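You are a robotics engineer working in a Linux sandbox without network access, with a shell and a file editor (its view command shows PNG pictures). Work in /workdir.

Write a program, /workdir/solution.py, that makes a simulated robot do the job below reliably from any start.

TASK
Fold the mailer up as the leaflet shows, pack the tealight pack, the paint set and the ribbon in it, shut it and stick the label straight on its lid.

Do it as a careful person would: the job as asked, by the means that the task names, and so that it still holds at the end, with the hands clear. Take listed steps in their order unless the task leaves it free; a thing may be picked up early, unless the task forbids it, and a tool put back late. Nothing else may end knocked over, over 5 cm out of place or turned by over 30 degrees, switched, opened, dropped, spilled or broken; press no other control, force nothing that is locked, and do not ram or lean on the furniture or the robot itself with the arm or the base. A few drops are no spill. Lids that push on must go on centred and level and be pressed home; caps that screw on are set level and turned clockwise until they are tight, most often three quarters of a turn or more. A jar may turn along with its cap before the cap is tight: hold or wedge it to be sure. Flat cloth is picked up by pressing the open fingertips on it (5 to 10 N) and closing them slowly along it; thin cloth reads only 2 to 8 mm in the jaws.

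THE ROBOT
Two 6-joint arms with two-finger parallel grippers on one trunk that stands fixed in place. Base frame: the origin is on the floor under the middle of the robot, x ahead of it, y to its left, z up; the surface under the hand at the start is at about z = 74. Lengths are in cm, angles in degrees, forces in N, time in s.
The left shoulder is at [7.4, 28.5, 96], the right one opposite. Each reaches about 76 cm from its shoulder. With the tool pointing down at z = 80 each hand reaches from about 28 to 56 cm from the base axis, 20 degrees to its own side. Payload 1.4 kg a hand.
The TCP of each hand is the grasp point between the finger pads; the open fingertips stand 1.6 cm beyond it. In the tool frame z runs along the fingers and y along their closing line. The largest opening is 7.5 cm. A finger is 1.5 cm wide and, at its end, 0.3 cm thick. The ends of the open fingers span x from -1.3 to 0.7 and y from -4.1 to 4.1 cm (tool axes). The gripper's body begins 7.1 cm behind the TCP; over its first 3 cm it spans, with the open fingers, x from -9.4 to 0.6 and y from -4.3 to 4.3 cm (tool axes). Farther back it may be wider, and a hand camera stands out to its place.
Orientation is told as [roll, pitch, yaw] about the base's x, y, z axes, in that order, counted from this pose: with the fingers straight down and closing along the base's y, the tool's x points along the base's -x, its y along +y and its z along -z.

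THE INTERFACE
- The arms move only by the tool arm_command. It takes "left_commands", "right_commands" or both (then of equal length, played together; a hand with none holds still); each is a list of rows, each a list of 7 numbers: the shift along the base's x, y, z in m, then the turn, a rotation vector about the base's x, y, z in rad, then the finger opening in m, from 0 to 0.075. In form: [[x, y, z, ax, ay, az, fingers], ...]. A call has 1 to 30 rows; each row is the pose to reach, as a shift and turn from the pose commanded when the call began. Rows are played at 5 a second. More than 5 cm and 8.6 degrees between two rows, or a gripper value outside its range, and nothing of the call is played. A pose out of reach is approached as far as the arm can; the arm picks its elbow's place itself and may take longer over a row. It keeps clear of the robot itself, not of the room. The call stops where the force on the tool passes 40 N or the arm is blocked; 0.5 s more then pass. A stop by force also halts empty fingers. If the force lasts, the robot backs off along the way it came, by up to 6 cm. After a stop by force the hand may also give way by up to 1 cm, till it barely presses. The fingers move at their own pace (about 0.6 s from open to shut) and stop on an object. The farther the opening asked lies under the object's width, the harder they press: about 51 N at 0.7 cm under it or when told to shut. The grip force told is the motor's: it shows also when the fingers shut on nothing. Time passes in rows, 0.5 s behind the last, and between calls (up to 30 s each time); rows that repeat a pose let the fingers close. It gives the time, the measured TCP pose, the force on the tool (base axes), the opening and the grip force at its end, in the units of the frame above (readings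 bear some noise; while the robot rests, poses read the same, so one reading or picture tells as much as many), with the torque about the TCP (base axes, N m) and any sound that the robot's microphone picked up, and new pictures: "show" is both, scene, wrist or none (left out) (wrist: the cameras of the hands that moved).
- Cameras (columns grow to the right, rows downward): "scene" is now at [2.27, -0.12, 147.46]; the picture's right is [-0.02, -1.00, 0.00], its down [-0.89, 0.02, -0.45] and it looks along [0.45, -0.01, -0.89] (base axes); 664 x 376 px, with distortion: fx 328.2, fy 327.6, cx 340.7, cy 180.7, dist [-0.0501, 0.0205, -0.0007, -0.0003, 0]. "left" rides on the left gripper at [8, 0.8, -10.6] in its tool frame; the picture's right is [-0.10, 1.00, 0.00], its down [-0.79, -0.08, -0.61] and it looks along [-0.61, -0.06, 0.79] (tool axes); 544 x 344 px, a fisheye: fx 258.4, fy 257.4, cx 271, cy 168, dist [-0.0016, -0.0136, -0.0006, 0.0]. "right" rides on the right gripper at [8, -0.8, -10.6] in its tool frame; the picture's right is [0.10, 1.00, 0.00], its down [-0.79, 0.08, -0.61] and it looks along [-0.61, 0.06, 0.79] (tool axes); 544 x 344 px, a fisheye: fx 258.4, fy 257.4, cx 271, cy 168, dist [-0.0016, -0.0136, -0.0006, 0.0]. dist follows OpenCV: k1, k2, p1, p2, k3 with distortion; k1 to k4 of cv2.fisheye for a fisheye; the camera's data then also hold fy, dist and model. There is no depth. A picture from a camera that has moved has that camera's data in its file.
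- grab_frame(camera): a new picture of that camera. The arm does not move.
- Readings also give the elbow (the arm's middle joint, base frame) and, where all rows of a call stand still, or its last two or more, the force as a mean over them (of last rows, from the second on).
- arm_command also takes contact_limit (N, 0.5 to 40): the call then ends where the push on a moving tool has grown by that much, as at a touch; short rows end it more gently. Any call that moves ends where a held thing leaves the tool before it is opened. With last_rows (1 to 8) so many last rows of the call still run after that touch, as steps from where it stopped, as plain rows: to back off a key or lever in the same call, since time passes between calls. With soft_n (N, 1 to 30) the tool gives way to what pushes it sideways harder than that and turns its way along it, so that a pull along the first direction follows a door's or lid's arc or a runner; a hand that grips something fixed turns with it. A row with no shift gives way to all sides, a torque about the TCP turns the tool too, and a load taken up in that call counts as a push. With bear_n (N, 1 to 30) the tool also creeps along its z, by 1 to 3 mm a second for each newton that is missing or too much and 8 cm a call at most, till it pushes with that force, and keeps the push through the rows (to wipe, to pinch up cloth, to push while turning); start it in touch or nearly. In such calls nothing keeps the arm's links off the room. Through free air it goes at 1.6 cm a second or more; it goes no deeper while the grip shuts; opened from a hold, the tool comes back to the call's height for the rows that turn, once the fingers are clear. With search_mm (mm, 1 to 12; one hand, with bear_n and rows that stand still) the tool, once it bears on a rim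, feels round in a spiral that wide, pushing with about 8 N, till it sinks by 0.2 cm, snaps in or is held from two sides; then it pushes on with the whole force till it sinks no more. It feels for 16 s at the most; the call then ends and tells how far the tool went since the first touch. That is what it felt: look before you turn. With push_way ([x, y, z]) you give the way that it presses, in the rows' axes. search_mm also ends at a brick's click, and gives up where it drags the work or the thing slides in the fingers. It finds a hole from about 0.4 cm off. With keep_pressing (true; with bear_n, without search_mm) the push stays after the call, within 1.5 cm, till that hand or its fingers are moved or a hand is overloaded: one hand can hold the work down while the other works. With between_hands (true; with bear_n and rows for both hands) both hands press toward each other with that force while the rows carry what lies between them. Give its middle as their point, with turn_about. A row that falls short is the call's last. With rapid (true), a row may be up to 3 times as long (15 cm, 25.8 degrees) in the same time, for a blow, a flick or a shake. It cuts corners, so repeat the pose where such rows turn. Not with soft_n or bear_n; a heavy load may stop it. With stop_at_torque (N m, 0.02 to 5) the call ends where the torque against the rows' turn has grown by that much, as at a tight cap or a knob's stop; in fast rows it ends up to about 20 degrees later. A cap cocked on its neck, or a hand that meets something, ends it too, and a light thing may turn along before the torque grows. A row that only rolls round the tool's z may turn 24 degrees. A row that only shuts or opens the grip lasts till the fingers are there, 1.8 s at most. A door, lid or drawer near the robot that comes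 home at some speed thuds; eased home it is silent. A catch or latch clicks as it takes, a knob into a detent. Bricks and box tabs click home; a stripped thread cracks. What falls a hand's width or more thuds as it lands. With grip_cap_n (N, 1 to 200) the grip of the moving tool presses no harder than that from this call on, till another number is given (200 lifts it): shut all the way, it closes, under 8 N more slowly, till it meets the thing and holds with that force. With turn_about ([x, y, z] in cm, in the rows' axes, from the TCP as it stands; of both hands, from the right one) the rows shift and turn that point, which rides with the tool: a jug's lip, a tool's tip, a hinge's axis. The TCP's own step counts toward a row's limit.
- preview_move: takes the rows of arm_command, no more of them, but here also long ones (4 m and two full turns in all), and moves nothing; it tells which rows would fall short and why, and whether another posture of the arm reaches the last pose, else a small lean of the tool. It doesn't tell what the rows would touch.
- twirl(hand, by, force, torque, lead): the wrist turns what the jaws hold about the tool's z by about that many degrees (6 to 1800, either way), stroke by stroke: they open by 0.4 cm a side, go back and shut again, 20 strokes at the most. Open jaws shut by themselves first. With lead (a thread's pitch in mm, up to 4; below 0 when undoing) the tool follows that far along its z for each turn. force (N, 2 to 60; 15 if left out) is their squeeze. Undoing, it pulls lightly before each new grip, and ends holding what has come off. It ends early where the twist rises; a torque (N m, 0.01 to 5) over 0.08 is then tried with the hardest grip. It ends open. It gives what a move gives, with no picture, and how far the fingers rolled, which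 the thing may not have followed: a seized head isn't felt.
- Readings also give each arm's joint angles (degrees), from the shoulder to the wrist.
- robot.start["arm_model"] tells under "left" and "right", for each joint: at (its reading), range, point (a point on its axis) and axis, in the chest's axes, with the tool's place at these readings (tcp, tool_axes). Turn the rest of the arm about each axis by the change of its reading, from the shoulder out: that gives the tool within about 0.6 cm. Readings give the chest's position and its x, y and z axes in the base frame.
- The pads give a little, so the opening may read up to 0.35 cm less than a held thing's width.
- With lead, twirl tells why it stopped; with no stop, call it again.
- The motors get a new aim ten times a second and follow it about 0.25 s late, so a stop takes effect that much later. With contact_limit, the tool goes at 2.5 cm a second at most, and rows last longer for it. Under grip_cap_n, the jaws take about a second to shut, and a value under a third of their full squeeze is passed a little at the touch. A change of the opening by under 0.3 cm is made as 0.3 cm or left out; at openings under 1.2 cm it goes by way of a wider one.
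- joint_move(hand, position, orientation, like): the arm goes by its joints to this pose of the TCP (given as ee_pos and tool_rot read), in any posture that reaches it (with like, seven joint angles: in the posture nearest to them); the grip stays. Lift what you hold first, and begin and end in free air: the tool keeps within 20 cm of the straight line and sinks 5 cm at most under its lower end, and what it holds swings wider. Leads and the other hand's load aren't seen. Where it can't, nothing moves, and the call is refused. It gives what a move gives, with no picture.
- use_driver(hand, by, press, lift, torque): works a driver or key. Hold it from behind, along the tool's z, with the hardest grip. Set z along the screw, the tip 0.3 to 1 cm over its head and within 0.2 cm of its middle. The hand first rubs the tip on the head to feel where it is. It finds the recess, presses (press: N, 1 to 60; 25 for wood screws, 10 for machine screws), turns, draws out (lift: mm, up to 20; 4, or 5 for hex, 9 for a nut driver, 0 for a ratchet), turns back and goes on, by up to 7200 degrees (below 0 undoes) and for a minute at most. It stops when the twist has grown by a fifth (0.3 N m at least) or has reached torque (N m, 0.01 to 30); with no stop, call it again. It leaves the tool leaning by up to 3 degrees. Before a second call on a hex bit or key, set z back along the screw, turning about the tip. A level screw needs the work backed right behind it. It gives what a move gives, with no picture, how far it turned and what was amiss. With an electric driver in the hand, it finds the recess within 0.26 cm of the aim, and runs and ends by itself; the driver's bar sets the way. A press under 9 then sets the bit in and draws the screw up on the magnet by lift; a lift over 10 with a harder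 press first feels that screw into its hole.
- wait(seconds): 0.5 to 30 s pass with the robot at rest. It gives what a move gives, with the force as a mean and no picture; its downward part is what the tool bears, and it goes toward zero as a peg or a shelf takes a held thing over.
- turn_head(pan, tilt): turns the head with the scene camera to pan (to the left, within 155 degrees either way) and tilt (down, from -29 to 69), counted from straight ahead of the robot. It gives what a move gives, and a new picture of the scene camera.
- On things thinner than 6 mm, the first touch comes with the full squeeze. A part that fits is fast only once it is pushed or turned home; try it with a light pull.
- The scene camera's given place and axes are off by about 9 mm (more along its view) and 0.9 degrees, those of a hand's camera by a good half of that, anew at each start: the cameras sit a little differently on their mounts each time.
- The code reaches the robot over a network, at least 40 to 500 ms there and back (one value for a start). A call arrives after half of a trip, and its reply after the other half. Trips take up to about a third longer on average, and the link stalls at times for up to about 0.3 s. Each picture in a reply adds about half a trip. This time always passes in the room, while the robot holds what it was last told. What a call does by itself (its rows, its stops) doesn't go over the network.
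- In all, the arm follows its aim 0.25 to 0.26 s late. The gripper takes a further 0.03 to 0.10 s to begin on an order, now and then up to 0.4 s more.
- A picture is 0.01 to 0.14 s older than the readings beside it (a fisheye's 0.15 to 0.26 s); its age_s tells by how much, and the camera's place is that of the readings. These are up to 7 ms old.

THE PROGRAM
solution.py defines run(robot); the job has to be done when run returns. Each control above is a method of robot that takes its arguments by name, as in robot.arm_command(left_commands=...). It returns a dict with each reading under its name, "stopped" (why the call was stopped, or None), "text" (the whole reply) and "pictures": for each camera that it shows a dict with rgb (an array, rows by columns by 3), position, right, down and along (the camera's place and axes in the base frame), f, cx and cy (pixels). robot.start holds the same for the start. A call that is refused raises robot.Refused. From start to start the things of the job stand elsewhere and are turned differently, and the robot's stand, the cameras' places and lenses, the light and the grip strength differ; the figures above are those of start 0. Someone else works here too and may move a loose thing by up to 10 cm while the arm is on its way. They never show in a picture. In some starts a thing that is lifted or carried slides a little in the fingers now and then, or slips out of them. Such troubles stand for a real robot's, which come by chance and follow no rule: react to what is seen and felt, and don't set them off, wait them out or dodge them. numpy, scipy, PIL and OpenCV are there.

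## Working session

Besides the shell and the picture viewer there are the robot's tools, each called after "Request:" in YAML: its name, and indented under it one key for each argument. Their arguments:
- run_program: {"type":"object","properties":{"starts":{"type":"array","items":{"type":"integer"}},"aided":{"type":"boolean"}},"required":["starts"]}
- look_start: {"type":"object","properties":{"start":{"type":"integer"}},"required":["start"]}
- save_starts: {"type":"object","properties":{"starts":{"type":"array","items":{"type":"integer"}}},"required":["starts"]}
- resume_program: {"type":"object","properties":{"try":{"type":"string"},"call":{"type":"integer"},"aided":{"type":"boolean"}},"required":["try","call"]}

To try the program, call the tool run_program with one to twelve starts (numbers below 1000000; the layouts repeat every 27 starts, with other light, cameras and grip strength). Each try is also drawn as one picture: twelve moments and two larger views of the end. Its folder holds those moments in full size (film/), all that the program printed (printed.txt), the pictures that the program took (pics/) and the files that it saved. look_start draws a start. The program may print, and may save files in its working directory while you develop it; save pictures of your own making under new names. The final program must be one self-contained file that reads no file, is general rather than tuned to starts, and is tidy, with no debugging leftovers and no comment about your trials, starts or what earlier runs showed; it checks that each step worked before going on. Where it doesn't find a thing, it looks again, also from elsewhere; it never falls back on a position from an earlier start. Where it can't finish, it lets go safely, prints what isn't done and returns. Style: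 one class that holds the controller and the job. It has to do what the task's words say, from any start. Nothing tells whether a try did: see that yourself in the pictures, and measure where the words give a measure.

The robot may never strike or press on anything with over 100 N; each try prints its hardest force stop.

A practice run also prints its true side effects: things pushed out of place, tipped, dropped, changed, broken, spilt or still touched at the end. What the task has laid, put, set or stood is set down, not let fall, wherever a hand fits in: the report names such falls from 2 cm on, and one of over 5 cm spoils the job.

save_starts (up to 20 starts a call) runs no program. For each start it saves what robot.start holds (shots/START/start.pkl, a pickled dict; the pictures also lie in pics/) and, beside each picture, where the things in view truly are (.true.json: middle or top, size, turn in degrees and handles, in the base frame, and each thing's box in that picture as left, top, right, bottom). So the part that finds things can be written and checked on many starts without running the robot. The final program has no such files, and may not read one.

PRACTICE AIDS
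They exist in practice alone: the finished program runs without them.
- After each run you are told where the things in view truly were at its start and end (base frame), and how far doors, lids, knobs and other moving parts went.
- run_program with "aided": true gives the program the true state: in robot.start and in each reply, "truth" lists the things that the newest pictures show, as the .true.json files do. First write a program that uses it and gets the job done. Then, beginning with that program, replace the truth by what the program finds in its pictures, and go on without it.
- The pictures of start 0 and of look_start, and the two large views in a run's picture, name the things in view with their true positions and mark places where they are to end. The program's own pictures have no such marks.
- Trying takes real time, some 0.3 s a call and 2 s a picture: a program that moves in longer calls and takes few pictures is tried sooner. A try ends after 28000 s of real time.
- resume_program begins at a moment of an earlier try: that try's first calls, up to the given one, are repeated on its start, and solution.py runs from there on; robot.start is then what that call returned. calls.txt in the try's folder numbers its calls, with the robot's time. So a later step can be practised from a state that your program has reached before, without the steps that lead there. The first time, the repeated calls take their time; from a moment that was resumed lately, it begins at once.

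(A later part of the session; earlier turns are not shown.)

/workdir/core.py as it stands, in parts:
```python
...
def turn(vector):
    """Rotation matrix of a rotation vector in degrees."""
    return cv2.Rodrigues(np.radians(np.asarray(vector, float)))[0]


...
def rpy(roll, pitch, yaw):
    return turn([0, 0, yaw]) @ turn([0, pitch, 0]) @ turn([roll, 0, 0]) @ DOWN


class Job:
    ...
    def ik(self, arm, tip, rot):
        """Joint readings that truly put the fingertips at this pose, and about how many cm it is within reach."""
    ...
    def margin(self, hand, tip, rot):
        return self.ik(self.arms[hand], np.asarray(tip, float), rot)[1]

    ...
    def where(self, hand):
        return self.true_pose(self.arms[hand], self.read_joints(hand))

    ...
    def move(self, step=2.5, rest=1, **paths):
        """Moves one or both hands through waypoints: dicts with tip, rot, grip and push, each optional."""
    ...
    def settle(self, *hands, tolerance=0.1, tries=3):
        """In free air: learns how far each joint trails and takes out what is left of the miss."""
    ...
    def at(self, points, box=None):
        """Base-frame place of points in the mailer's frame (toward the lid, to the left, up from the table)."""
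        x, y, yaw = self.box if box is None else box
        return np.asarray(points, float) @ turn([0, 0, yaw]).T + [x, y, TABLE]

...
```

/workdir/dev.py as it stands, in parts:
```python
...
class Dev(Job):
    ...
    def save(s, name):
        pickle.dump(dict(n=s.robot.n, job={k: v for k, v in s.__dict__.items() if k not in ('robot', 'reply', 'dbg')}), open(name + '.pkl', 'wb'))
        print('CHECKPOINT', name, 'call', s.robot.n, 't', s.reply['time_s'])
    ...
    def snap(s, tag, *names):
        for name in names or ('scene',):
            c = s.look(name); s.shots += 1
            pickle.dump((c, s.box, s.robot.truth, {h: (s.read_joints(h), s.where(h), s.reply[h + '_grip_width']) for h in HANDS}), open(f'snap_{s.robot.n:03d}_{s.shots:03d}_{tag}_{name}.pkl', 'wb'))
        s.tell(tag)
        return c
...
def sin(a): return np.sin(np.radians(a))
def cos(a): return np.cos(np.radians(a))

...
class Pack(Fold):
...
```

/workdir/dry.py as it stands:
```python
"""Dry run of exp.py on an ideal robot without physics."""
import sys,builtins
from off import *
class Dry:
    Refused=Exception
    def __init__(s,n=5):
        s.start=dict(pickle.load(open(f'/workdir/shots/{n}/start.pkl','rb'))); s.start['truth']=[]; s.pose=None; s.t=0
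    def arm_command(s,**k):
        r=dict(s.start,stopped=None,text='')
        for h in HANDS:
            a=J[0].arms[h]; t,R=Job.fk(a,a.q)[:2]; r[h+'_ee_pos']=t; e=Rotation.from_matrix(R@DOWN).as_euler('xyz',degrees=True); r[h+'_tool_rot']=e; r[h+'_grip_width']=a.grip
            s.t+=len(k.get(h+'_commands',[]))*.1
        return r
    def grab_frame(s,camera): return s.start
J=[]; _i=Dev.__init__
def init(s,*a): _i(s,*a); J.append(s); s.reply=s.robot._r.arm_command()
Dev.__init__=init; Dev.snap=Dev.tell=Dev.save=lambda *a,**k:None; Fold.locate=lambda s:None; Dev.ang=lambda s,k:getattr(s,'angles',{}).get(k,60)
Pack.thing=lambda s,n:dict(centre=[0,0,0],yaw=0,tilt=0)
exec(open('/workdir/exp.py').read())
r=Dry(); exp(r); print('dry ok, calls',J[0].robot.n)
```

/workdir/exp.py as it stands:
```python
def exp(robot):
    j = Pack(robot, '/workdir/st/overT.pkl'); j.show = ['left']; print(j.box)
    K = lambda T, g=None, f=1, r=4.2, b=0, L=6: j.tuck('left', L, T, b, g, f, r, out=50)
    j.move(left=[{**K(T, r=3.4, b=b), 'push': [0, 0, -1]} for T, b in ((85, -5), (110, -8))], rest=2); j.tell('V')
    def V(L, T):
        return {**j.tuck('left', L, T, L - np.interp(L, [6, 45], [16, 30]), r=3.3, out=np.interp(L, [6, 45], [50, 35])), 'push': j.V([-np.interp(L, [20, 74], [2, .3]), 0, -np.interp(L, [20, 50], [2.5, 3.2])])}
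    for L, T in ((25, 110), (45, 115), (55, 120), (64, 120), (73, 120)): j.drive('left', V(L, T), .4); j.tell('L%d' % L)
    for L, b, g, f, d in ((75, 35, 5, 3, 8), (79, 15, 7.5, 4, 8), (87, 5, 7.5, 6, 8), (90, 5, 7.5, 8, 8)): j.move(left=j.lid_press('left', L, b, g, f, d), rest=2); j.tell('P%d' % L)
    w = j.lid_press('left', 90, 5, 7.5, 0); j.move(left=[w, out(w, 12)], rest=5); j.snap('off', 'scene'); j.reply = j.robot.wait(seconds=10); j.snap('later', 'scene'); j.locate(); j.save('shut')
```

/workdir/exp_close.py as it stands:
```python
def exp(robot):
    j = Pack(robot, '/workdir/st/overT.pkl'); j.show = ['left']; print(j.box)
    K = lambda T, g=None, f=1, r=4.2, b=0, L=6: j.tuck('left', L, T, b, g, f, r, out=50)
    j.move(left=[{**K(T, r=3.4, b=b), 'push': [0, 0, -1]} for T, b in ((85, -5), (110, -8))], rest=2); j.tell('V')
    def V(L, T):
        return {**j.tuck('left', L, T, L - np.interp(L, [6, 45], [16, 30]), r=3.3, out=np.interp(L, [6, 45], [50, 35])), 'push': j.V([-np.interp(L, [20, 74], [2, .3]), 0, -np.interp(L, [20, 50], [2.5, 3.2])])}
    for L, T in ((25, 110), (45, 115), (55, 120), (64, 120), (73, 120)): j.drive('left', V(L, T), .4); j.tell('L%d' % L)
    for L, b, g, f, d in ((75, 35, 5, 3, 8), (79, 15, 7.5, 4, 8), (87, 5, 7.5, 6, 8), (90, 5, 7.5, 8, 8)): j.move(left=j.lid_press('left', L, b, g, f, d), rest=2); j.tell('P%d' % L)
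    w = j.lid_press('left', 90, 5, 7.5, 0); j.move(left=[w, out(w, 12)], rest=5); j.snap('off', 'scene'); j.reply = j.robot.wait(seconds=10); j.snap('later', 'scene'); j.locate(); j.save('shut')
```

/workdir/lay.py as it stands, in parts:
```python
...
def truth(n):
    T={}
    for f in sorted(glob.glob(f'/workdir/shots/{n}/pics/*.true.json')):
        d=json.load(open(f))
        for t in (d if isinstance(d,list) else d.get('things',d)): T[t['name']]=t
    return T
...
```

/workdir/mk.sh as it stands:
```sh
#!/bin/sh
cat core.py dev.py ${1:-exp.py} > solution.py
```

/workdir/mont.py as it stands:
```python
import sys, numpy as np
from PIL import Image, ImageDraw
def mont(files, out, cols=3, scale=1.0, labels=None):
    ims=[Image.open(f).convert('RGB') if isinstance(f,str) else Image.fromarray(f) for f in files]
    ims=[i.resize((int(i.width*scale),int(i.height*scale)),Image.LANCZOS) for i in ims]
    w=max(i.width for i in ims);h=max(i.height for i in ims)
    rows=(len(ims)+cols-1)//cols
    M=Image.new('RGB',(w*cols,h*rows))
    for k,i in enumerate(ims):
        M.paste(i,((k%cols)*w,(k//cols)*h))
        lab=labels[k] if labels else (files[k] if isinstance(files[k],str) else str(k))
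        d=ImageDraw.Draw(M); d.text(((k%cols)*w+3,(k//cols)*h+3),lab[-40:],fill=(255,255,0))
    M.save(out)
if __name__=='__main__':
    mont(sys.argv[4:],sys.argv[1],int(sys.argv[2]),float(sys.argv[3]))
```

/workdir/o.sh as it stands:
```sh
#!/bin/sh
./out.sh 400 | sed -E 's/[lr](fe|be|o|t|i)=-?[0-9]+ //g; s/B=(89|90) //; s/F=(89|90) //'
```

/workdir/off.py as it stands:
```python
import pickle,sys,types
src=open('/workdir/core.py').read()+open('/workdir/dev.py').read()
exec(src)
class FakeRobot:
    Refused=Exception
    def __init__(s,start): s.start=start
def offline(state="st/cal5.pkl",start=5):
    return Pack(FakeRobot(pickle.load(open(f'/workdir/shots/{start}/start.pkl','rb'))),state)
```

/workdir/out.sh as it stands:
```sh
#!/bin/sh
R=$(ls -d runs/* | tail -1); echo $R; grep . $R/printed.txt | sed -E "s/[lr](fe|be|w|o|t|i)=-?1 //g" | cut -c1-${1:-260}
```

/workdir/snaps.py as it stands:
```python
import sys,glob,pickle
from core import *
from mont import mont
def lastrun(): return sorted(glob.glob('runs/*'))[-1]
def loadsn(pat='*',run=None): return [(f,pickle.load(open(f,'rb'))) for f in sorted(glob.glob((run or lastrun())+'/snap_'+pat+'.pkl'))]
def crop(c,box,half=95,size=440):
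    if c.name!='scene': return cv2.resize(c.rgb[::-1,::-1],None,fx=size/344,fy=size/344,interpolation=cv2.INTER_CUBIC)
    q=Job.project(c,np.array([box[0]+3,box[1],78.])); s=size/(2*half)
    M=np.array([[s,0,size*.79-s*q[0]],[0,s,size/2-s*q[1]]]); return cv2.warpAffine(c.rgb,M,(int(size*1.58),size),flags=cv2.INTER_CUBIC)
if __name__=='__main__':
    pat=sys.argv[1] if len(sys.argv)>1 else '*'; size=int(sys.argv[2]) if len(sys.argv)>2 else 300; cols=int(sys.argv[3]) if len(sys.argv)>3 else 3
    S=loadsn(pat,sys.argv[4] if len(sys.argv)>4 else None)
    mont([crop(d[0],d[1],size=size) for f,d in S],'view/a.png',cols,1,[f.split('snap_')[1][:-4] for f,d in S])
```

```bash
cd /workdir && cp runs/064_start5/shut.pkl st/shut.pkl && cp exp.py exp_close.py && cat lay.py | head -20 && python3 - <<'EOF'
import lay,json
T=lay.truth(5)
for k,v in (T.items() if isinstance(T,dict) else [(t['name'],t) for t in T]):
    if 'mailer ' not in k: print(k,{a:b for a,b in v.items() if a not in('name',)})
EOF
```

```text
import json,glob,numpy as np,cv2
from core import *
def truth(n):
    T={}
    for f in sorted(glob.glob(f'/workdir/shots/{n}/pics/*.true.json')):
        d=json.load(open(f))
        for t in (d if isinstance(d,list) else d.get('things',d)): T[t['name']]=t
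    return T
def rect(t):
    c=np.array(t.get('centre',t.get('top'))[:2]); a,b=np.array(t['size'][:2])/2; R=turn([0,0,t['yaw']])[:2,:2]
    return np.array([(a,b),(-a,b),(-a,-b),(a,-b)])@R.T+c
if __name__=='__main__':
    s=2.0; tiles=[]
    for n in range(27):
        T=truth(n); im=np.full((int(85*s),int(125*s),3),255,np.uint8)
        P=lambda p:np.round(np.stack([(60-np.asarray(p)[...,1])*s,(90-np.asarray(p)[...,0])*s],-1)).astype(np.int32)
        m=T['mailer']; o=OUTLINE@turn([0,0,m['yaw']+90])[:2,:2].T+m['centre'][:2]
        cv2.fillPoly(im,[P(o)],(200,170,255))
        L=T.get('label')
        if L:
mailer {'centre': [42.6, -3.6, 74.1], 'size': [19.6, 11.3, 0.3], 'yaw': -86.0, 'tilt': 0, 'foot_top_z': [74.0, 74.3], 'box': [331, 217, 411, 260]}
tealight pack {'centre': [42.2, -40.5, 75.9], 'size': [8.2, 4.2, 2.0], 'yaw': -73.0, 'tilt': 0, 'foot_top_z': [74.9, 76.9], 'box': [500, 237, 542, 262]}
paint set {'centre': [50.9, -38.3, 75.9], 'size': [8.8, 3.2, 2.0], 'yaw': -80.0, 'tilt': 0, 'foot_top_z': [74.9, 76.9], 'box': [486, 210, 525, 226]}
ribbon {'centre': [59.6, -36.1, 75.8], 'size': [5.2, 5.2, 1.8], 'yaw': -76.0, 'tilt': 0, 'foot_top_z': [74.9, 76.7], 'box': [480, 181, 502, 199]}
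label {'centre': [54.5, 31.0, 81.5], 'size': [9.0, 6.6, 0.0], 'yaw': -90.0, 'tilt': 0, 'foot_top_z': [81.5, 81.6]}
```

```bash
cd /workdir && python3 lay.py | cut -c1-220
```

```text
(no output)
```

```bash
cd /workdir && python3 - <<'EOF'
import lay
for n in range(27):
    T=lay.truth(n); f=lambda k:(T[k]['centre'][:2]+[round(T[k]['yaw'])]) if k in T else None
    print(n,f('mailer'),'lab',f('label'),'feed',f('label feeder'),'board',f('project board'))
EOF
cat > exp.py <<'EOF'
def exp(robot):
    j = Pack(robot, '/workdir/st/shut.pkl'); j.show = ['left']; print(j.box)
    j.move(right=dict(tip=[30, -36, 96], rot=rpy(0, 0, 0), free=1), left=dict(tip=[44, 31, 90], rot=rpy(0, -35, 0), free=1), rest=2); j.snap('a', 'left')
    j.move(left=dict(tip=[46, 31, 82], rot=rpy(0, -60, 0)), rest=2); j.snap('b', 'left')
    j.move(left=dict(tip=[48, 20, 80], rot=rpy(0, -65, 35)), rest=2); j.snap('c', 'left')
    j.move(left=dict(tip=[30, 42, 96], rot=rpy(0, 0, 0), free=1), rest=2)
    j.reply = j.robot.turn_head(pan=25, tilt=52); j.snap('d', 'scene')
    print([t for t in j.robot.truth if 'label' in t['name']])
EOF
python3 - <<'EOF'
s=open('/workdir/dry.py').read()
s=s.replace("    def grab_frame(s,camera): return s.start","    def grab_frame(s,camera): return s.start\n    def wait(s,**k): return s.arm_command()\n    turn_head=wait")
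open('/workdir/dry.py','w').write(s)
EOF
python3 dry.py 2>&1 | tail -1; ./mk.sh
```

```text
0 [35.5, 4.3, -86] lab [44.5, 41.0, -90] feed None board [38.8, -36.7, -31]
1 [35.9, -2.0, -92] lab [44.5, 36.0, -90] feed None board [40.9, -40.8, 1]
2 [42.1, -15.1, -64] lab [49.5, 26.0, -90] feed None board [45.7, -45.0, -111]
3 [40.9, -13.1, -109] lab [49.5, 31.0, -90] feed None board None
4 [34.2, 2.3, -89] lab [39.5, 36.0, -90] feed None board [39.2, -34.6, -80]
5 [42.6, -3.6, -86] lab [54.5, 31.0, -90] feed None board None
6 [35.7, 2.1, -117] lab [44.5, 41.0, -90] feed None board [41.8, -33.6, -15]
7 [33.3, -5.3, -104] lab [39.5, 31.0, -90] feed None board None
8 [32.1, -5.1, -88] lab [39.5, 36.0, -90] feed None board None
9 [40.0, 1.7, -66] lab [49.5, 41.0, -90] feed None board None
10 [34.2, -3.4, -89] lab [39.3, 32.1, -88] feed None board [38.0, -40.9, 86]
11 [38.8, 7.5, -89] lab [44.5, 46.0, -90] feed None board [44.3, -29.3, -115]
12 [43.9, -8.3, -98] lab [49.5, 36.0, -90] feed None board None
13 [46.1, -4.3, -62] lab [54.5, 36.0, -90] feed None board None
14 [32.1, 11.3, -100] lab [39.5, 46.0, -90] feed None board None
15 [45.8, -2.8, -69] lab [54.5, 36.0, -90] feed None board None
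16 [33.9, -1.7, -78] lab [39.2, 37.9, -86] feed None board None
17 [44.5, -2.9, -84] lab [54.5, 41.0, -90] feed None board None
18 [32.9, 9.2, -99] lab [44.5, 46.0, -90] feed None board None
19 [32.4, -11.7, -71] lab [39.2, 31.0, -88] feed None board [38.4, -44.1, -59]
20 [42.3, -8.4, -112] lab [49.5, 31.0, -90] feed None board None
21 [42.9, 12.0, -108] lab [49.5, 46.0, -90] feed None board None
22 [35.7, -5.8, -96] lab [44.5, 36.0, -90] feed None board None
23 [38.7, 3.9, -107] lab [49.2, 42.8, -87] feed None board None
24 [36.1, 16.5, -82] lab [44.5, 46.0, -90] feed None board None
25 [32.3, 7.5, -101] lab [39.5, 41.0, -90] feed None board None
26 [45.2, -8.2, -67] lab [54.5, 26.0, -90] feed [59.5, 26.0, -90] board [48.6, -48.4, 3]
dry ok, calls 347
```

Request:
resume_program:
  try: "064_start5"
  call: 342
  aided: true

```text
start 5: the program ran to its end; ended at 717 s after 9 calls; force stops 0; side effects: none; picture: runs/065_start5/film.png
truly, at the start (base frame, cm): mailer middle [42.6, -3.6, 74.1], turned -86.0 degrees; tealight pack middle [42.2, -40.5, 75.9], turned -73.0 degrees; mailer inside top [43.0, -3.6, 74.3], turned -86.0 degrees; paint set middle [50.9, -38.3, 75.9], turned -80.0 degrees; ribbon middle [59.6, -36.1, 75.8], turned -76.0 degrees; label middle [54.5, 31.0, 81.5], turned -90.0 degrees; mailer left front ear middle [33.0, 7.7, 74.1], turned to -0.0 degrees (shut 90.0, open 0.0); mailer front wall middle [33.8, -4.3, 74.1], turned to -0.0 degrees (shut 90.0, open 0.0); mailer left outer wall middle [41.6, 9.4, 74.1], turned to -0.0 degrees (shut 90.0, open 0.0); mailer left wall top middle [41.3, 12.8, 74.1], turned to 0.0 degrees (shut 90.0, open 0.0); mailer left inner wall middle [41.0, 16.3, 74.1], turned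 to 0.0 degrees (shut 90.0, open 0.0); mailer left back ear middle [50.3, 9.0, 74.1], turned to 0.0 degrees (shut 90.0, open 0.0); mailer right front ear middle [34.9, -16.2, 74.1], turned to -0.0 degrees (shut 90.0, open 0.0); mailer back wall middle [51.4, -2.9, 74.1], turned to -0.0 degrees (shut 90.0, open 0.0); mailer right outer wall middle [43.6, -16.6, 74.1], turned to -0.0 degrees (shut 90.0, open 0.0); mailer right wall top middle [43.8, -20.0, 74.1], turned to 0.0 degrees (shut 90.0, open 0.0)
truly, at the end (base frame, cm): label middle [54.5, 31.0, 81.5], turned -90.0 degrees; mailer right wall top middle [40.7, -15.1, 80.5], turned to 81.1 degrees (shut 90.0, open 0.0); mailer right outer wall middle [40.7, -15.4, 77.3], turned to 89.6 degrees (shut 90.0, open 0.0); project board middle [50.9, -38.3, 74.4], turned -76.0 degrees; mailer right inner wall middle [40.7, -14.7, 77.5], turned to 98.2 degrees (shut 90.0, open 0.0); mailer right lid wing middle [40.8, -14.2, 78.0], turned to 91.9 degrees (shut 90.0, open 0.0); mailer lid middle [41.0, -5.6, 80.4], turned to 90.0 degrees (shut 90.0, open 0.0); label feeder middle [59.5, 31.0, 77.7], turned -90.0 degrees; mailer tuck flap middle [35.6, -5.4, 77.4], turned to 89.6 degrees (shut 90.0, open 0.0); mailer front wall middle [35.3, -5.4, 77.3], turned to 89.3 degrees (shut 90.0, open 0.0); mailer back wall middle [46.6, -5.7, 77.3], turned to 91.0 degrees (shut 90.0, open 0.0); mailer left wall top middle [41.2, 4.0, 80.5], turned to 87.1 degrees (shut 90.0, open 0.0); mailer left outer wall middle [41.2, 4.3, 77.3], turned to 89.6 degrees (shut 90.0, open 0.0); mailer left inner wall middle [41.2, 3.6, 77.4], turned to 92.2 degrees (shut 90.0, open 0.0)
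truly, parts that move: mailer left front ear turns from 90 (shut) to 0 (open) degrees: -0 at the start, -0 to -0 on the way, -0 at the end; mailer front wall turns from 90 (shut) to 0 (open) degrees: -0 at the start, -0 to 89.9 on the way, 89.3 at the end; mailer left outer wall turns from 90 (shut) to 0 (open) degrees: -0 at the start, -0 to 89.6 on the way, 89.6 at the end; mailer left wall top turns from 90 (shut) to 0 (open) degrees: 0 at the start, 0 to 87.1 on the way, 87.1 at the end; mailer left inner wall turns from 90 (shut) to 0 (open) degrees: 0 at the start, 0 to 92.2 on the way, 92.2 at the end; mailer left back ear turns from 90 (shut) to 0 (open) degrees: 0 at the start, 0 to 0 on the way, 0 at the end; mailer right front ear turns from 90 (shut) to 0 (open) degrees: -0 at the start, -0 to 89.5 on the way, 89.5 at the end; mailer back wall turns from 90 (shut) to 0 (open) degrees: -0 at the start, -0 to 91.2 on the way, 91 at the end
```

```bash
cd /workdir && ./o.sh | cut -c1-400; python3 - <<'EOF'
from snaps import *
S=loadsn()
ims=[cv2.resize(d[0].rgb[::-1,::-1] if d[0].name!='scene' else d[0].rgb,(700,420),interpolation=cv2.INTER_CUBIC) for f,d in S]
mont(ims,'view/a.png',2,1)
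EOF
```

```text
runs/065_start5
[40.96 -5.56 -1.72]
[344] a: B=91 lw=92 L=90 rw=92 T=90 | 41.0 -5.6 74.1 -92.0 0 | L[2.05,36.67,16.04] F[1,-1,-1] g7.5
[346] b: B=91 L=90 rw=92 T=90 | 41.0 -5.6 74.1 -92.0 0 | L[4.08,36.62,8.05] F[1,0,0] g7.5
[348] c: B=91 L=90 rw=92 T=90 | 41.0 -5.6 74.1 -92.0 0 | L[6.17,25.87,5.94] F[0,1,0] g7.5
[351] d: B=91 L=90 rw=92 T=90 | 41.0 -5.6 74.1 -92.0 0 | L[-12.46,47.13,21.99] F[0,-1,0] g7.5
[{'name': 'label', 'centre': [54.5, 31.0, 81.5], 'size': [9.0, 6.6, 0.0], 'yaw': -90.0, 'tilt': 0, 'foot_top_z': [81.5, 81.6]}, {'name': 'label feeder', 'centre': [59.5, 31.0, 77.7], 'size': [12.0, 11.8, 7.5], 'yaw': -90.0, 'tilt': 0, 'foot_top_z': [74.0, 81.5]}]
```

View /workdir/view/a.png

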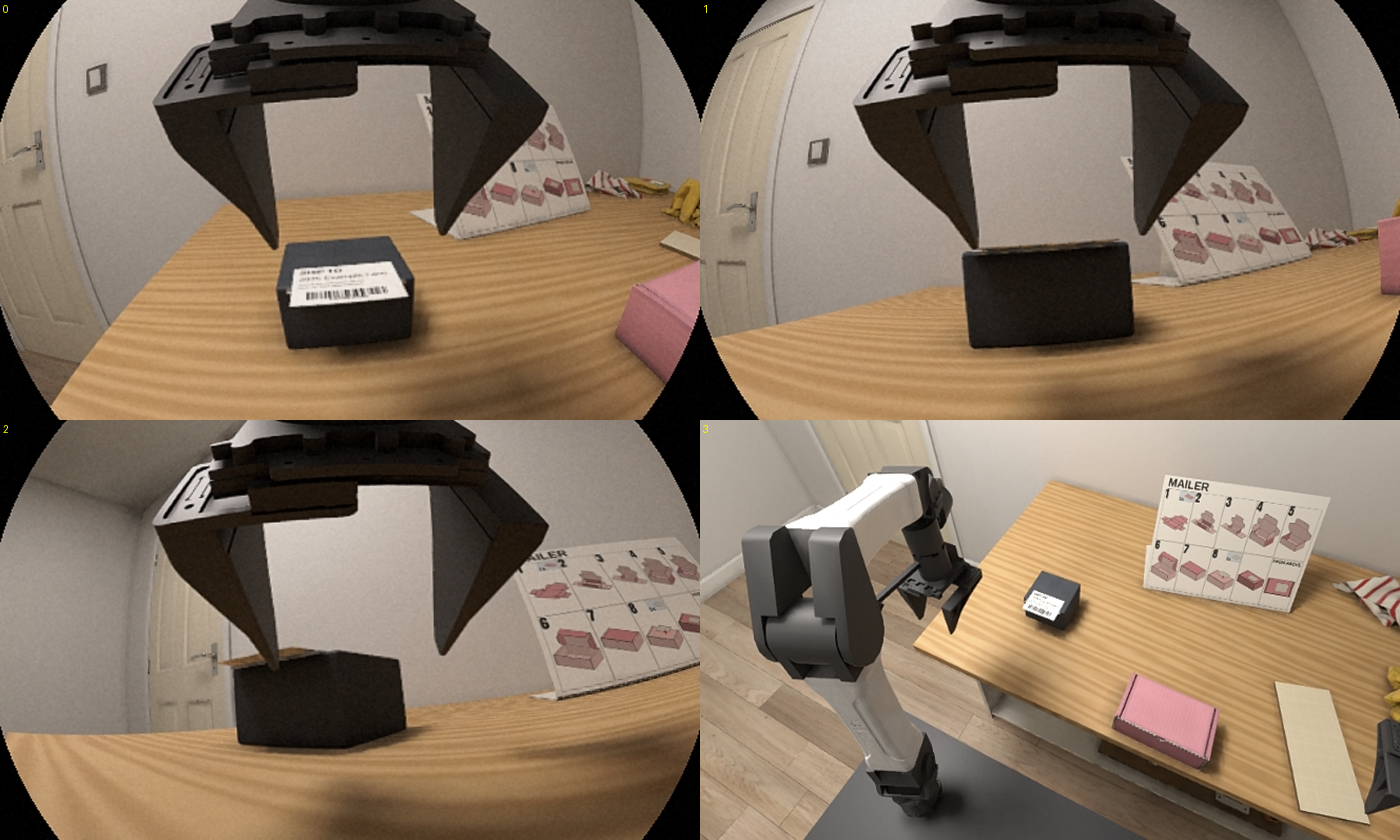

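```bash
cd /workdir && cat > t1.py <<'EOF'
from geo import *
j=offline('st/shut.pkl')
def R(az,down,flip):
    z=np.array([cos(az)*cos(down),sin(az)*cos(down),-sin(down)]); x=flip*np.array([-sin(az),cos(az),0]); return np.array([x,np.cross(z,x),z]).T
AZ=range(-90,61,15)
print('az      ',*['%4d'%a for a in AZ])
for flip in (1,-1):
 for down in (0,15,30):
  print('flip',flip,'down',down)
  for p in ((37.5,31,81.5),(37.5,46,81.5),(42.5,36,81.5),(52.5,26,81.5),(52.5,41,81.5),(38,-5,81),(42,5,81)):
    print('%-8s'%('%d,%d'%p[:2]),*['%4.0f'%j.margin('left',p,R(a,down,flip)) for a in AZ])
EOF
python3 t1.py
```

```text
az        -90  -75  -60  -45  -30  -15    0   15   30   45   60
flip 1 down 0
37,31      -4   -2    0  -15  -19  -21  -20  -17  -12   -8   -1
37,46     -12   -8   -5   -3  -10  -13  -16  -17  -16  -12   -9
42,36      -9   -6   -3  -10  -13  -15  -15  -14  -11   -7   -4
52,26     -15  -10   -4   -6   -8   -8   -7   -5   -2    0    0
52,41     -16  -15  -11   -3   -5   -7   -7   -7   -5   -3    0
38,-5      -6   -7   -8   -7   -5   -3    0    1  -15  -15  -16
42,5       -6   -8  -10  -10   -9   -7   -4   -1   -0  -15  -15
flip 1 down 15
37,31       1    0   -8   -7   -9  -15  -14   -8    0    5    4
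37,46      -7   -3    1   -4  -14   -2   -7  -10   -8   -3    3
42,36      -3    1   -7   -9   -0   -7   -8   -6   -1    5    4
52,26      -2  -12   -5    1    0   -1    0    3    7    6    4
52,41     -11   -5   -9   -7    0    1   -0    0    3    6    6
38,-5       1    1   -1    0    2    6    6    4   -3   -8  -12
42,5       -6    1   -2   -3   -2    1    6    5    4   -2   -9
flip 1 down 30
37,31      -1   -6  -13   -9   -1   -1   -0    1    4    8    7
37,46      -2   -0   -4  -10  -13   -5    1    1    2    4    7
42,36      -1   -5  -12  -11   -3    2    2    3    5    8    8
52,26      -7  -17   -8   -2    2    5    8   11   11    9    8
52,41      -7   -6  -13  -10   -3    1    4    7   10   12    9
38,-5      -3    2    5    8   10   12    9    8    2   -4   -9
42,5       -9   -2    2    5    7    9   11    9    7    4   -5
flip -1 down 0
37,31      -9   -6   -4   -9  -12  -16  -19  -21  -19  -15    1
37,46     -15  -15  -11   -8   -5   -7  -10  -14  -16  -17  -15
42,36     -15  -12   -8   -5   -7  -10  -13  -15  -15  -13   -9
52,26     -16  -17    0   -2   -4   -7   -8   -8   -6   -4    0
52,41     -16  -16  -16    1   -1   -3   -5   -7   -7   -6   -4
38,-5      -2   -4   -6   -7   -7   -6   -4   -1  -11  -15  -15
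42,5       -2   -4   -6   -8  -10  -10   -8   -6   -9   -8  -15
flip -1 down 15
37,31      -2    3    3    3    2   -7  -13  -16  -11   -2  -14
37,46     -12   -8   -2    4    3    5    0   -6   -9  -10   -5
42,36     -10   -2    3    3    6   -0   -5   -8   -7   -2   -4
52,26      -7    3    4    7    4    1   -1   -0    2   -1  -11
52,41     -11   -8    2    4    6    5    2   -0   -0    2    1
38,-5       7    4    1   -1   -0    2    1   -9   -8   -9  -11
42,5        4    7    2   -1   -3   -2    1   -1  -13   -6   -5
flip -1 down 30
37,31       3    7    7    7    5    2   -0   -1   -0   -5  -13
37,46      -7   -1    4    7    7    8    6    3    2    1    1
42,36      -1    5    7    7    9    6    4    2    2    0   -6
52,26      -2    6    7    9   12    9    8    5    1   -4  -12
52,41      -8   -3    3    7    9   12   10    8    6    2   -2
38,-5       9   12    9    8    5    2   -3  -10  -13   -7   -8
42,5        7    9   10    8    6    5    1   -5  -12  -11   -5
```

```bash
cd /workdir && cat > t1.py <<'EOF'
from geo import *
j=offline('st/shut.pkl')
def R(az,dip,roll=0):
    z=np.array([cos(az),sin(az),0]); x=-np.array([-sin(az),cos(az),0]); return turn([0,dip,0])@turn([roll,0,0])@np.array([x,np.cross(z,x),z]).T
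AZ=range(-75,1,10)
print('az      ',*['%4d'%a for a in AZ])
for dip,roll in ((10,0),(20,0),(30,0),(10,8),(40,0)):
  print('dip',dip,roll)
  for p in ((37.5,33,81.5),(37.5,48,81.5),(42.5,38,81.5),(52.5,28,81.5),(52.5,43,81.5),(38,-3,82.5),(42,7,82.5)):
    print('%-8s'%('%d,%d'%p[:2]),*['%4.0f'%j.margin('left',p,R(a,dip,roll)) for a in AZ])
print(j.ik(j.arms['left'],np.array([37.5,33,81.5]),R(-45,20)),j.ik(j.arms['left'],np.array([38,-3,82.5]),R(-45,30)))
EOF
python3 t1.py
```

```text
az        -75  -65  -55  -45  -35  -25  -15   -5
dip 10 0
37,33      -5   -1    1    1    2   -4   -9  -13
37,48     -14  -13   -7   -2    2    2    3    0
42,38     -13   -6    1    1    3    1   -3   -6
52,28     -10    1    3    4    1   -0   -2   -3
52,43     -14  -12   -2    1    4    5    3    1
38,-3      -3   -4   -4   -5   -5   -4   -2    1
42,7       -2   -3   -4   -5   -6   -6   -6   -4
dip 20 0
37,33      -4    2    2    3    4    4   -1   -5
37,48     -13  -12   -4    2    3    4    5    7
42,38     -10   -3    2    3    4    6    4    1
52,28      -7    1    3    6    7    5    3    2
52,43     -13   -9    1    3    5    7    9    6
38,-3      -2   -2   -2   -2   -1    1    3    1
42,7        1   -0   -1   -1   -2   -1   -0    2
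dip 30 0
37,33      -2    4    4    4    6    5    3    1
37,48     -13   -9   -2    4    5    6    7    8
42,38      -9   -1    4    4    6    8    7    5
52,28      -5    2    4    6    9   10    9    8
52,43     -12   -7    1    4    6    8   11   12
38,-3      -0    0    1    2    3    2    1   -1
42,7        3    3    3    3    3    4    4    3
dip 10 8
37,33      -1    4    2    2    4   -1   -7  -12
37,48     -12   -9   -4    2    3    2    4    1
42,38      -7   -1    3    2    4    4   -1   -5
52,28      -0    2    4    6    5    2   -1   -2
52,43     -10   -7    2    3    4    7    4    1
38,-3       2    0   -1   -2   -2   -1   -0    2
42,7        5    3    0   -2   -3   -4   -4   -3
dip 40 0
37,33      -2    5    5    6    7    6    4    2
37,48     -12   -8   -1    5    7    8    9    9
42,38      -8    0    5    6    7    9    8    7
52,28      -5    3    5    7   10   11   10    9
52,43     -11   -6    0    6    8   10   12   13
38,-3       1    2    2    2    2    1   -0   -2
42,7        4    5    5    5    5    4    3    2
(array([-40.64,  41.01, 133.36,  -6.21,  12.75,  20.28]), np.float64(2.6877935560158095)) (array([ 36.85,  42.46, 146.41, -80.34,  77.01, 103.89]), np.float64(1.9142671826883593))
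```

```bash
cd /workdir && cat > exp.py <<'EOF'
def exp(robot):
    j = Pack(robot, '/workdir/st/shut.pkl'); j.show = ['left']; print(j.box)
    def lab(tag, *cams):
        j.snap(tag, *cams); t = [t for t in j.robot.truth if t['name'] == 'label']; print('    ', t and {k: v for k, v in t[0].items() if k not in ('name', 'box')}, j.where('left')[0])
    def R(yaw, dip, az=-35):
        z = np.array([cos(az), sin(az), 0]); x = np.array([sin(az), -cos(az), 0]); return turn([0, 0, yaw]) @ turn([0, dip, 0]) @ np.array([x, np.cross(z, x), z]).T
    G = np.array([-1.8, 2, 0]); c = np.array([54.5, 31, 81.5]); tip = c + G - [0, 0, .2]
    j.move(right=dict(tip=[30, -36, 96], rot=rpy(0, 0, 0), free=1), left=dict(tip=tip + [-6, 2, 5], rot=R(0, 30), free=1, grip=2.4), rest=2)
    j.move(left=dict(tip=tip + [-3.5, 0, .3], rot=R(0, 17)), rest=2); j.settle('left'); j.reply = j.robot.turn_head(pan=20, tilt=55); lab('before', 'left')
    j.move(left=dict(tip=tip, step=1), rest=2); j.settle('left'); lab('in', 'left')
    j.move(left=dict(grip=0), rest=4, grip_cap_n=200); lab('shut', 'left'); j.save('labelshut')
    j.move(left=dict(tip=tip + [-1, 0, 1.5], step=.7), rest=2); lab('peel', 'left')
    j.move(left=dict(tip=tip + [-5, 0, 5], step=1), rest=2); lab('up', 'left')
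    j.move(left=dict(tip=j.at(G + [0, 0, 12]), rot=R(j.box[2], 30), free=1), rest=3); j.settle('left'); lab('over', 'left', 'scene'); j.save('labelover')
    for z in (10, 9, 8.5):
        j.move(left=dict(tip=j.at(G + [0, 0, z]), step=.7), rest=2); lab('z%d' % z, 'left')
EOF
python3 dry.py 2>&1 | tail -1; ./mk.sh
```

```text
dry ok, calls 353
```

Request:
resume_program:
  try: "064_start5"
  call: 342
  aided: true

```text
start 5: the program ran to its end; ended at 744 s after 30 calls; force stops 0; side effects: parcel label is still touched; picture: runs/066_start5/film.png
truly, at the start (base frame, cm): mailer middle [42.6, -3.6, 74.1], turned -86.0 degrees; tealight pack middle [42.2, -40.5, 75.9], turned -73.0 degrees; mailer inside top [43.0, -3.6, 74.3], turned -86.0 degrees; paint set middle [50.9, -38.3, 75.9], turned -80.0 degrees; ribbon middle [59.6, -36.1, 75.8], turned -76.0 degrees; label middle [54.5, 31.0, 81.5], turned -90.0 degrees; mailer left front ear middle [33.0, 7.7, 74.1], turned to -0.0 degrees (shut 90.0, open 0.0); mailer front wall middle [33.8, -4.3, 74.1], turned to -0.0 degrees (shut 90.0, open 0.0); mailer left outer wall middle [41.6, 9.4, 74.1], turned to -0.0 degrees (shut 90.0, open 0.0); mailer left wall top middle [41.3, 12.8, 74.1], turned to 0.0 degrees (shut 90.0, open 0.0); mailer left inner wall middle [41.0, 16.3, 74.1], turned to 0.0 degrees (shut 90.0, open 0.0); mailer left back ear middle [50.3, 9.0, 74.1], turned to 0.0 degrees (shut 90.0, open 0.0); mailer right front ear middle [34.9, -16.2, 74.1], turned to -0.0 degrees (shut 90.0, open 0.0); mailer back wall middle [51.4, -2.9, 74.1], turned to -0.0 degrees (shut 90.0, open 0.0); mailer right outer wall middle [43.6, -16.6, 74.1], turned to -0.0 degrees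 (shut 90.0, open 0.0); mailer right wall top middle [43.8, -20.0, 74.1], turned to 0.0 degrees (shut 90.0, open 0.0)
truly, at the end (base frame, cm): mailer middle [41.0, -5.6, 74.1], turned -92.0 degrees; label middle [41.2, -4.7, 82.2], turned -80.0 degrees; mailer lid middle [41.0, -5.6, 80.4], turned to 89.9 degrees (shut 90.0, open 0.0); mailer tuck flap middle [35.6, -5.4, 77.5], turned to 89.7 degrees (shut 90.0, open 0.0); mailer front wall middle [35.3, -5.4, 77.3], turned to 89.4 degrees (shut 90.0, open 0.0); mailer left wall top middle [41.2, 4.0, 80.5], turned to 87.1 degrees (shut 90.0, open 0.0); mailer left inner wall middle [41.2, 3.6, 77.4], turned to 92.2 degrees (shut 90.0, open 0.0); mailer left outer wall middle [41.2, 4.3, 77.3], turned to 89.6 degrees (shut 90.0, open 0.0); mailer back wall middle [46.6, -5.7, 77.3], turned to 91.0 degrees (shut 90.0, open 0.0); mailer right lid wing middle [40.8, -14.2, 78.0], turned to 91.9 degrees (shut 90.0, open 0.0); mailer right wall top middle [40.7, -15.1, 80.5], turned to 81.1 degrees (shut 90.0, open 0.0); mailer right inner wall middle [40.7, -14.7, 77.5], turned to 98.2 degrees (shut 90.0, open 0.0); mailer right outer wall middle [40.7, -15.4, 77.3], turned to 89.6 degrees (shut 90.0, open 0.0); project board middle [50.9, -38.3, 74.4], turned -76.0 degrees; label feeder middle [55.6, 28.6, 77.7], turned -72.0 degrees
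truly, parts that move: mailer left front ear turns from 90 (shut) to 0 (open) degrees: -0 at the start, -0 to -0 on the way, -0 at the end; mailer front wall turns from 90 (shut) to 0 (open) degrees: -0 at the start, -0 to 89.4 on the way, 89.4 at the end; mailer left outer wall turns from 90 (shut) to 0 (open) degrees: -0 at the start, -0 to 89.6 on the way, 89.6 at the end; mailer left wall top turns from 90 (shut) to 0 (open) degrees: 0 at the start, 0 to 87.1 on the way, 87.1 at the end; mailer left inner wall turns from 90 (shut) to 0 (open) degrees: 0 at the start, 0 to 92.2 on the way, 92.2 at the end; mailer left back ear turns from 90 (shut) to 0 (open) degrees: 0 at the start, 0 to 0 on the way, 0 at the end; mailer right front ear turns from 90 (shut) to 0 (open) degrees: -0 at the start, -0 to -0 on the way, -0 at the end; mailer back wall turns from 90 (shut) to 0 (open) degrees: -0 at the start, -0 to 91 on the way, 91 at the end
```

```bash
cd /workdir && ./o.sh | cut -c1-200; python3 - <<'EOF'
from snaps import *
S=loadsn()
ims=[cv2.resize(d[0].rgb[::-1,::-1][90:330,110:430] if d[0].name!='scene' else d[0].rgb[130:370,170:490],(480,360),interpolation=cv2.INTER_CUBIC) for f,d in S]
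mont(ims[:9],'view/a.png',3,1)
EOF
```

```text
runs/066_start5
[40.96 -5.56 -1.72]
[349] before: B=91 L=90 T=90 | 41.0 -5.6 74.1 -92.0 0 | L[7.06,38.78,7.58] F[0,0,0] g2.3
     {'centre': [54.5, 31.0, 81.5], 'size': [9.0, 6.6, 0.0], 'yaw': -90.0, 'tilt': 0, 'foot_top_z': [81.5, 81.6]} [49.18 32.99 81.58]
[354] in: B=91 L=90 T=90 | 41.0 -5.6 74.1 -92.0 0 | L[10.64,38.94,7.36] F[1,0,-1] g2.3
     {'centre': [54.5, 31.0, 81.5], 'size': [9.0, 6.6, 0.0], 'yaw': -90.0, 'tilt': 0, 'foot_top_z': [81.5, 81.6]} [52.76 33.04 81.36]
[356] shut: B=91 L=90 T=90 | 41.0 -5.6 74.1 -92.0 0 | L[10.61,38.89,7.54] F[1,0,0] g0.4
     {'centre': [54.5, 31.0, 81.7], 'size': [9.0, 6.6, 0.0], 'yaw': -90.0, 'tilt': 0, 'foot_top_z': [81.5, 81.9]} [52.73 33.   81.54]
CHECKPOINT labelshut call 356 t 722.6
[358] peel: B=91 L=90 T=90 | 41.0 -5.6 74.1 -92.0 0 | L[10.42,39.05,7.61] F[8,-2,-6] g0.4
     {'centre': [54.4, 31.0, 81.7], 'size': [9.0, 6.6, 0.0], 'yaw': -90.0, 'tilt': 0, 'foot_top_z': [81.5, 82.0]} [52.54 33.16 81.61]
[360] up: B=91 L=90 T=90 | 41.0 -5.6 74.1 -92.0 0 | L[5.25,39.08,8.13] F[4,0,-13] g0.3
     {'centre': [49.4, 31.5, 82.1], 'size': [9.0, 6.6, 0.0], 'yaw': -86.0, 'tilt': 1, 'foot_top_z': [81.7, 82.6]} [47.38 33.35 82.13]
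[366] over: B=91 L=90 T=90 | 41.0 -5.6 74.1 -92.0 0 | L[-1.9,2.11,11.8] F[0,0,-1] g0.0
     {'centre': [41.0, -4.6, 84.9], 'size': [9.0, 6.6, 0.0], 'yaw': -80.0, 'tilt': 29, 'foot_top_z': [82.7, 87.1]} [39.13 -3.39 85.8 ]
CHECKPOINT labelover call 366 t 736.5
[368] z10: B=91 L=90 T=90 | 41.0 -5.6 74.1 -92.0 0 | L[-1.92,2.13,10.0] F[0,0,0] g0.0
     {'centre': [40.9, -4.6, 83.1], 'size': [9.0, 6.6, 0.0], 'yaw': -80.0, 'tilt': 29, 'foot_top_z': [80.9, 85.4]} [39.1  -3.37 84.  ]
[370] z9: B=91 L=90 T=90 | 41.0 -5.6 74.1 -92.0 0 | L[-1.9,2.09,8.98] F[-1,0,1] g0.0
     {'centre': [41.1, -4.6, 82.5], 'size': [9.0, 6.6, 0.0], 'yaw': -80.0, 'tilt': 30, 'foot_top_z': [80.6, 84.3]} [39.12 -3.41 82.98]
[372] z8: B=91 L=90 T=90 | 41.0 -5.6 74.1 -92.0 0 | L[-1.93,2.05,8.49] F[-1,0,1] g0.0
     {'centre': [41.2, -4.7, 82.2], 'size': [9.0, 6.6, 0.0], 'yaw': -80.0, 'tilt': 30, 'foot_top_z': [80.6, 83.8]} [39.1  -3.45 82.49]
```

View /workdir/view/a.png

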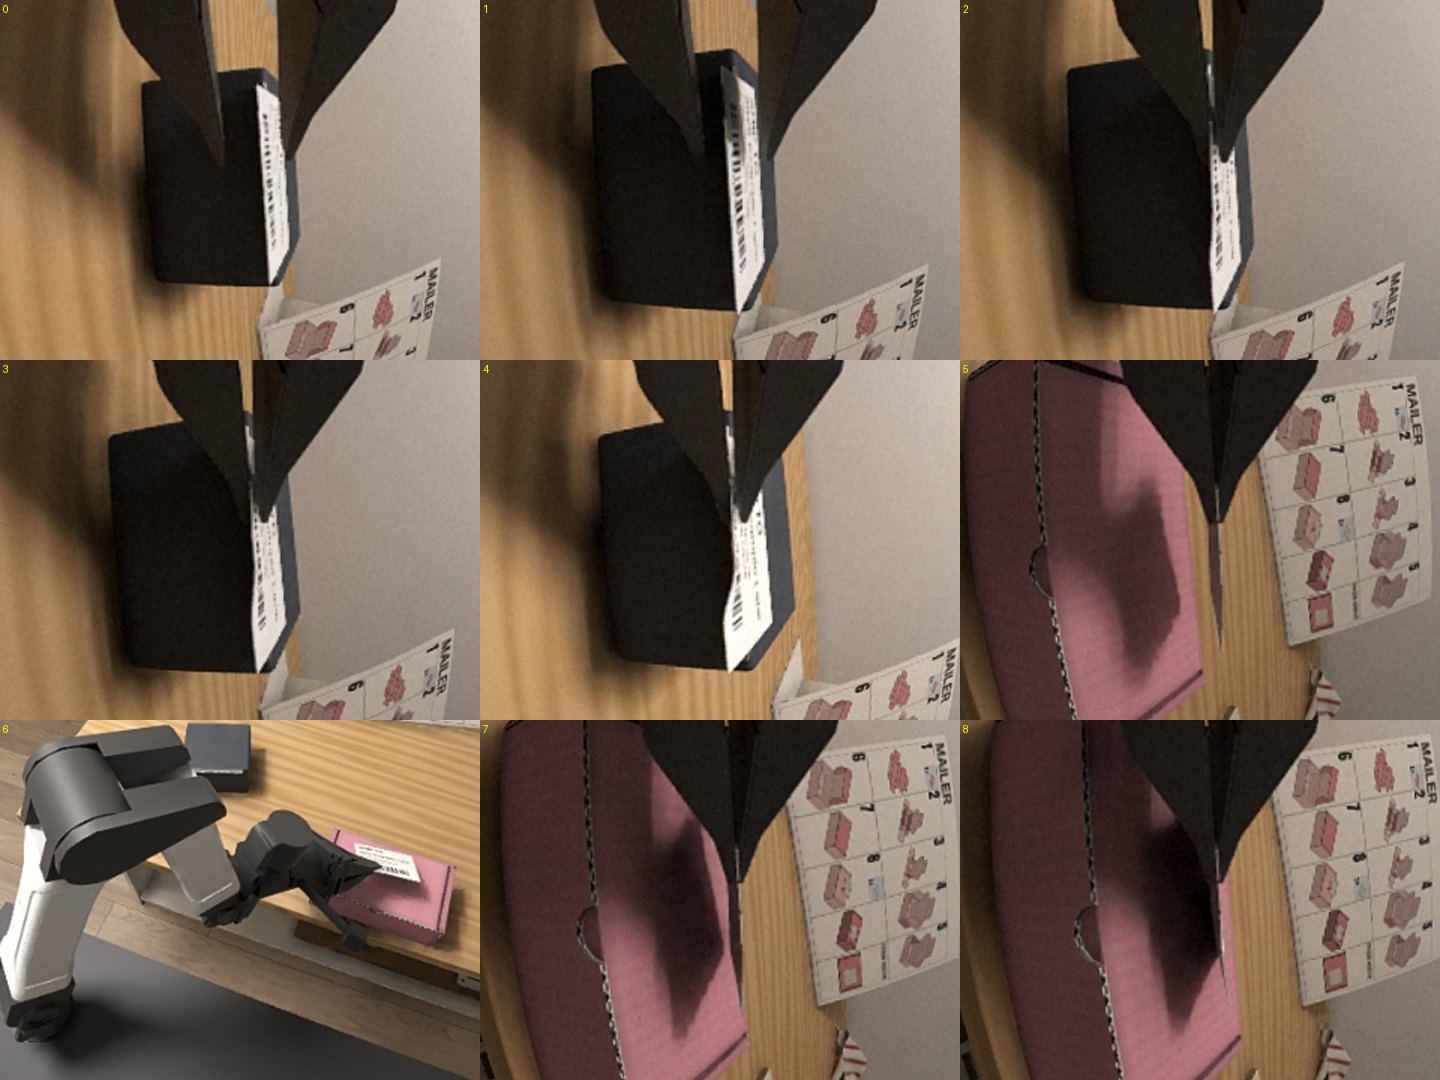

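```bash
cd /workdir && cat > exp.py <<'EOF'
def exp(robot):
    j = Pack(robot, '/workdir/st/shut.pkl'); j.show = ['left']; print(j.box)
    def lab(tag, *cams):
        j.snap(tag, *cams); t = [t for t in j.robot.truth if 'label' in t['name']]; print('    ', [[v for k, v in a.items() if k not in ('name', 'box', 'size')] for a in t], j.where('left')[0])
    def R(yaw, dip, az=-35):
        z = np.array([cos(az), sin(az), 0]); x = np.array([sin(az), -cos(az), 0]); return turn([0, 0, yaw]) @ turn([0, dip, 0]) @ np.array([x, np.cross(z, x), z]).T
    G = np.array([-1.8, -.5, 0]); c = np.array([54.5, 31, 81.5]); tip = c + G - [0, 0, .2]
    j.move(right=dict(tip=[30, -36, 96], rot=rpy(0, 0, 0), free=1), left=dict(tip=tip + [-6, 2, 5], rot=R(0, 30), free=1, grip=2.4), rest=2)
    j.move(left=dict(tip=tip + [-3.5, 0, .3], rot=R(0, 17)), rest=2); j.settle('left'); j.reply = j.robot.turn_head(pan=20, tilt=55)
    j.move(left=dict(tip=tip, step=1), rest=2); j.settle('left')
    j.move(left=dict(grip=0), rest=4, grip_cap_n=200); lab('shut', 'left'); j.save('labelshut')
    P = lambda s, a: dict(tip=c + [-.9 + s - (s + .9) * cos(a), G[1], (s + .9) * sin(a)], rot=R(0, a), step=.7)
    for s, a in ((0, 45), (.7, 65), (1.8, 70), (3, 70), (4.2, 70), (6, 70)):
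        j.move(left=P(s, a), rest=2); lab('peel%.1f' % s, 'left')
    j.move(left=dict(tip=tip + [-2, 0, 9], step=1), rest=2); lab('up', 'left')
    j.move(left=dict(tip=j.at(G + [0, 0, 12]), rot=R(j.box[2], 32), free=1), rest=3); j.settle('left'); lab('over', 'scene'); j.save('labelover')
EOF
python3 dry.py 2>&1 | tail -1; ./mk.sh
```

```text
dry ok, calls 355
```

Request:
resume_program:
  try: "064_start5"
  call: 342
  aided: true

```text
start 5: the program ran to its end; ended at 744 s after 26 calls; force stops 0; side effects: parcel label is still touched; picture: runs/067_start5/film.png
truly, at the start (base frame, cm): mailer middle [42.6, -3.6, 74.1], turned -86.0 degrees; tealight pack middle [42.2, -40.5, 75.9], turned -73.0 degrees; mailer inside top [43.0, -3.6, 74.3], turned -86.0 degrees; paint set middle [50.9, -38.3, 75.9], turned -80.0 degrees; ribbon middle [59.6, -36.1, 75.8], turned -76.0 degrees; label middle [54.5, 31.0, 81.5], turned -90.0 degrees; mailer left front ear middle [33.0, 7.7, 74.1], turned to -0.0 degrees (shut 90.0, open 0.0); mailer front wall middle [33.8, -4.3, 74.1], turned to -0.0 degrees (shut 90.0, open 0.0); mailer left outer wall middle [41.6, 9.4, 74.1], turned to -0.0 degrees (shut 90.0, open 0.0); mailer left wall top middle [41.3, 12.8, 74.1], turned to 0.0 degrees (shut 90.0, open 0.0); mailer left inner wall middle [41.0, 16.3, 74.1], turned to 0.0 degrees (shut 90.0, open 0.0); mailer left back ear middle [50.3, 9.0, 74.1], turned to 0.0 degrees (shut 90.0, open 0.0); mailer right front ear middle [34.9, -16.2, 74.1], turned to -0.0 degrees (shut 90.0, open 0.0); mailer back wall middle [51.4, -2.9, 74.1], turned to -0.0 degrees (shut 90.0, open 0.0); mailer right outer wall middle [43.6, -16.6, 74.1],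 turned to -0.0 degrees (shut 90.0, open 0.0); mailer right wall top middle [43.8, -20.0, 74.1], turned to 0.0 degrees (shut 90.0, open 0.0)
truly, at the end (base frame, cm): mailer middle [39.1, -6.2, 74.1], turned -83.0 degrees; label middle [45.1, 1.0, 83.0], turned -73.0 degrees; mailer left wall top middle [38.0, 3.3, 80.5], turned to 87.1 degrees (shut 90.0, open 0.0); mailer lid middle [39.2, -6.2, 80.7], turned to 86.5 degrees (shut 90.0, open 0.0); mailer left outer wall middle [38.0, 3.6, 77.3], turned to 89.6 degrees (shut 90.0, open 0.0); label feeder middle [49.5, 3.1, 78.7], turned -73.0 degrees; mailer tuck flap middle [33.8, -6.8, 78.1], turned to 93.0 degrees (shut 90.0, open 0.0); mailer front wall middle [33.5, -6.8, 77.3], turned to 89.4 degrees (shut 90.0, open 0.0); mailer right lid wing middle [40.1, -14.7, 78.4], turned to 91.8 degrees (shut 90.0, open 0.0); mailer right wall top middle [40.3, -15.6, 80.5], turned to 81.1 degrees (shut 90.0, open 0.0); mailer right inner wall middle [40.2, -15.2, 77.5], turned to 98.2 degrees (shut 90.0, open 0.0); mailer right outer wall middle [40.3, -15.9, 77.3], turned to 89.6 degrees (shut 90.0, open 0.0); project board middle [50.9, -38.3, 74.4], turned -76.0 degrees
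truly, parts that move: mailer left front ear turns from 90 (shut) to 0 (open) degrees: -0 at the start, -0 to -0 on the way, -0 at the end; mailer front wall turns from 90 (shut) to 0 (open) degrees: -0 at the start, -0 to 89.4 on the way, 89.4 at the end; mailer left outer wall turns from 90 (shut) to 0 (open) degrees: -0 at the start, -0 to 89.6 on the way, 89.6 at the end; mailer left wall top turns from 90 (shut) to 0 (open) degrees: 0 at the start, 0 to 87.1 on the way, 87.1 at the end; mailer left inner wall turns from 90 (shut) to 0 (open) degrees: 0 at the start, 0 to 92.3 on the way, 92.3 at the end; mailer left back ear turns from 90 (shut) to 0 (open) degrees: 0 at the start, 0 to 0 on the way, 0 at the end; mailer right front ear turns from 90 (shut) to 0 (open) degrees: -0 at the start, -0 to -0 on the way, -0 at the end; mailer back wall turns from 90 (shut) to 0 (open) degrees: -0 at the start, -0 to 91 on the way, 91 at the end
```

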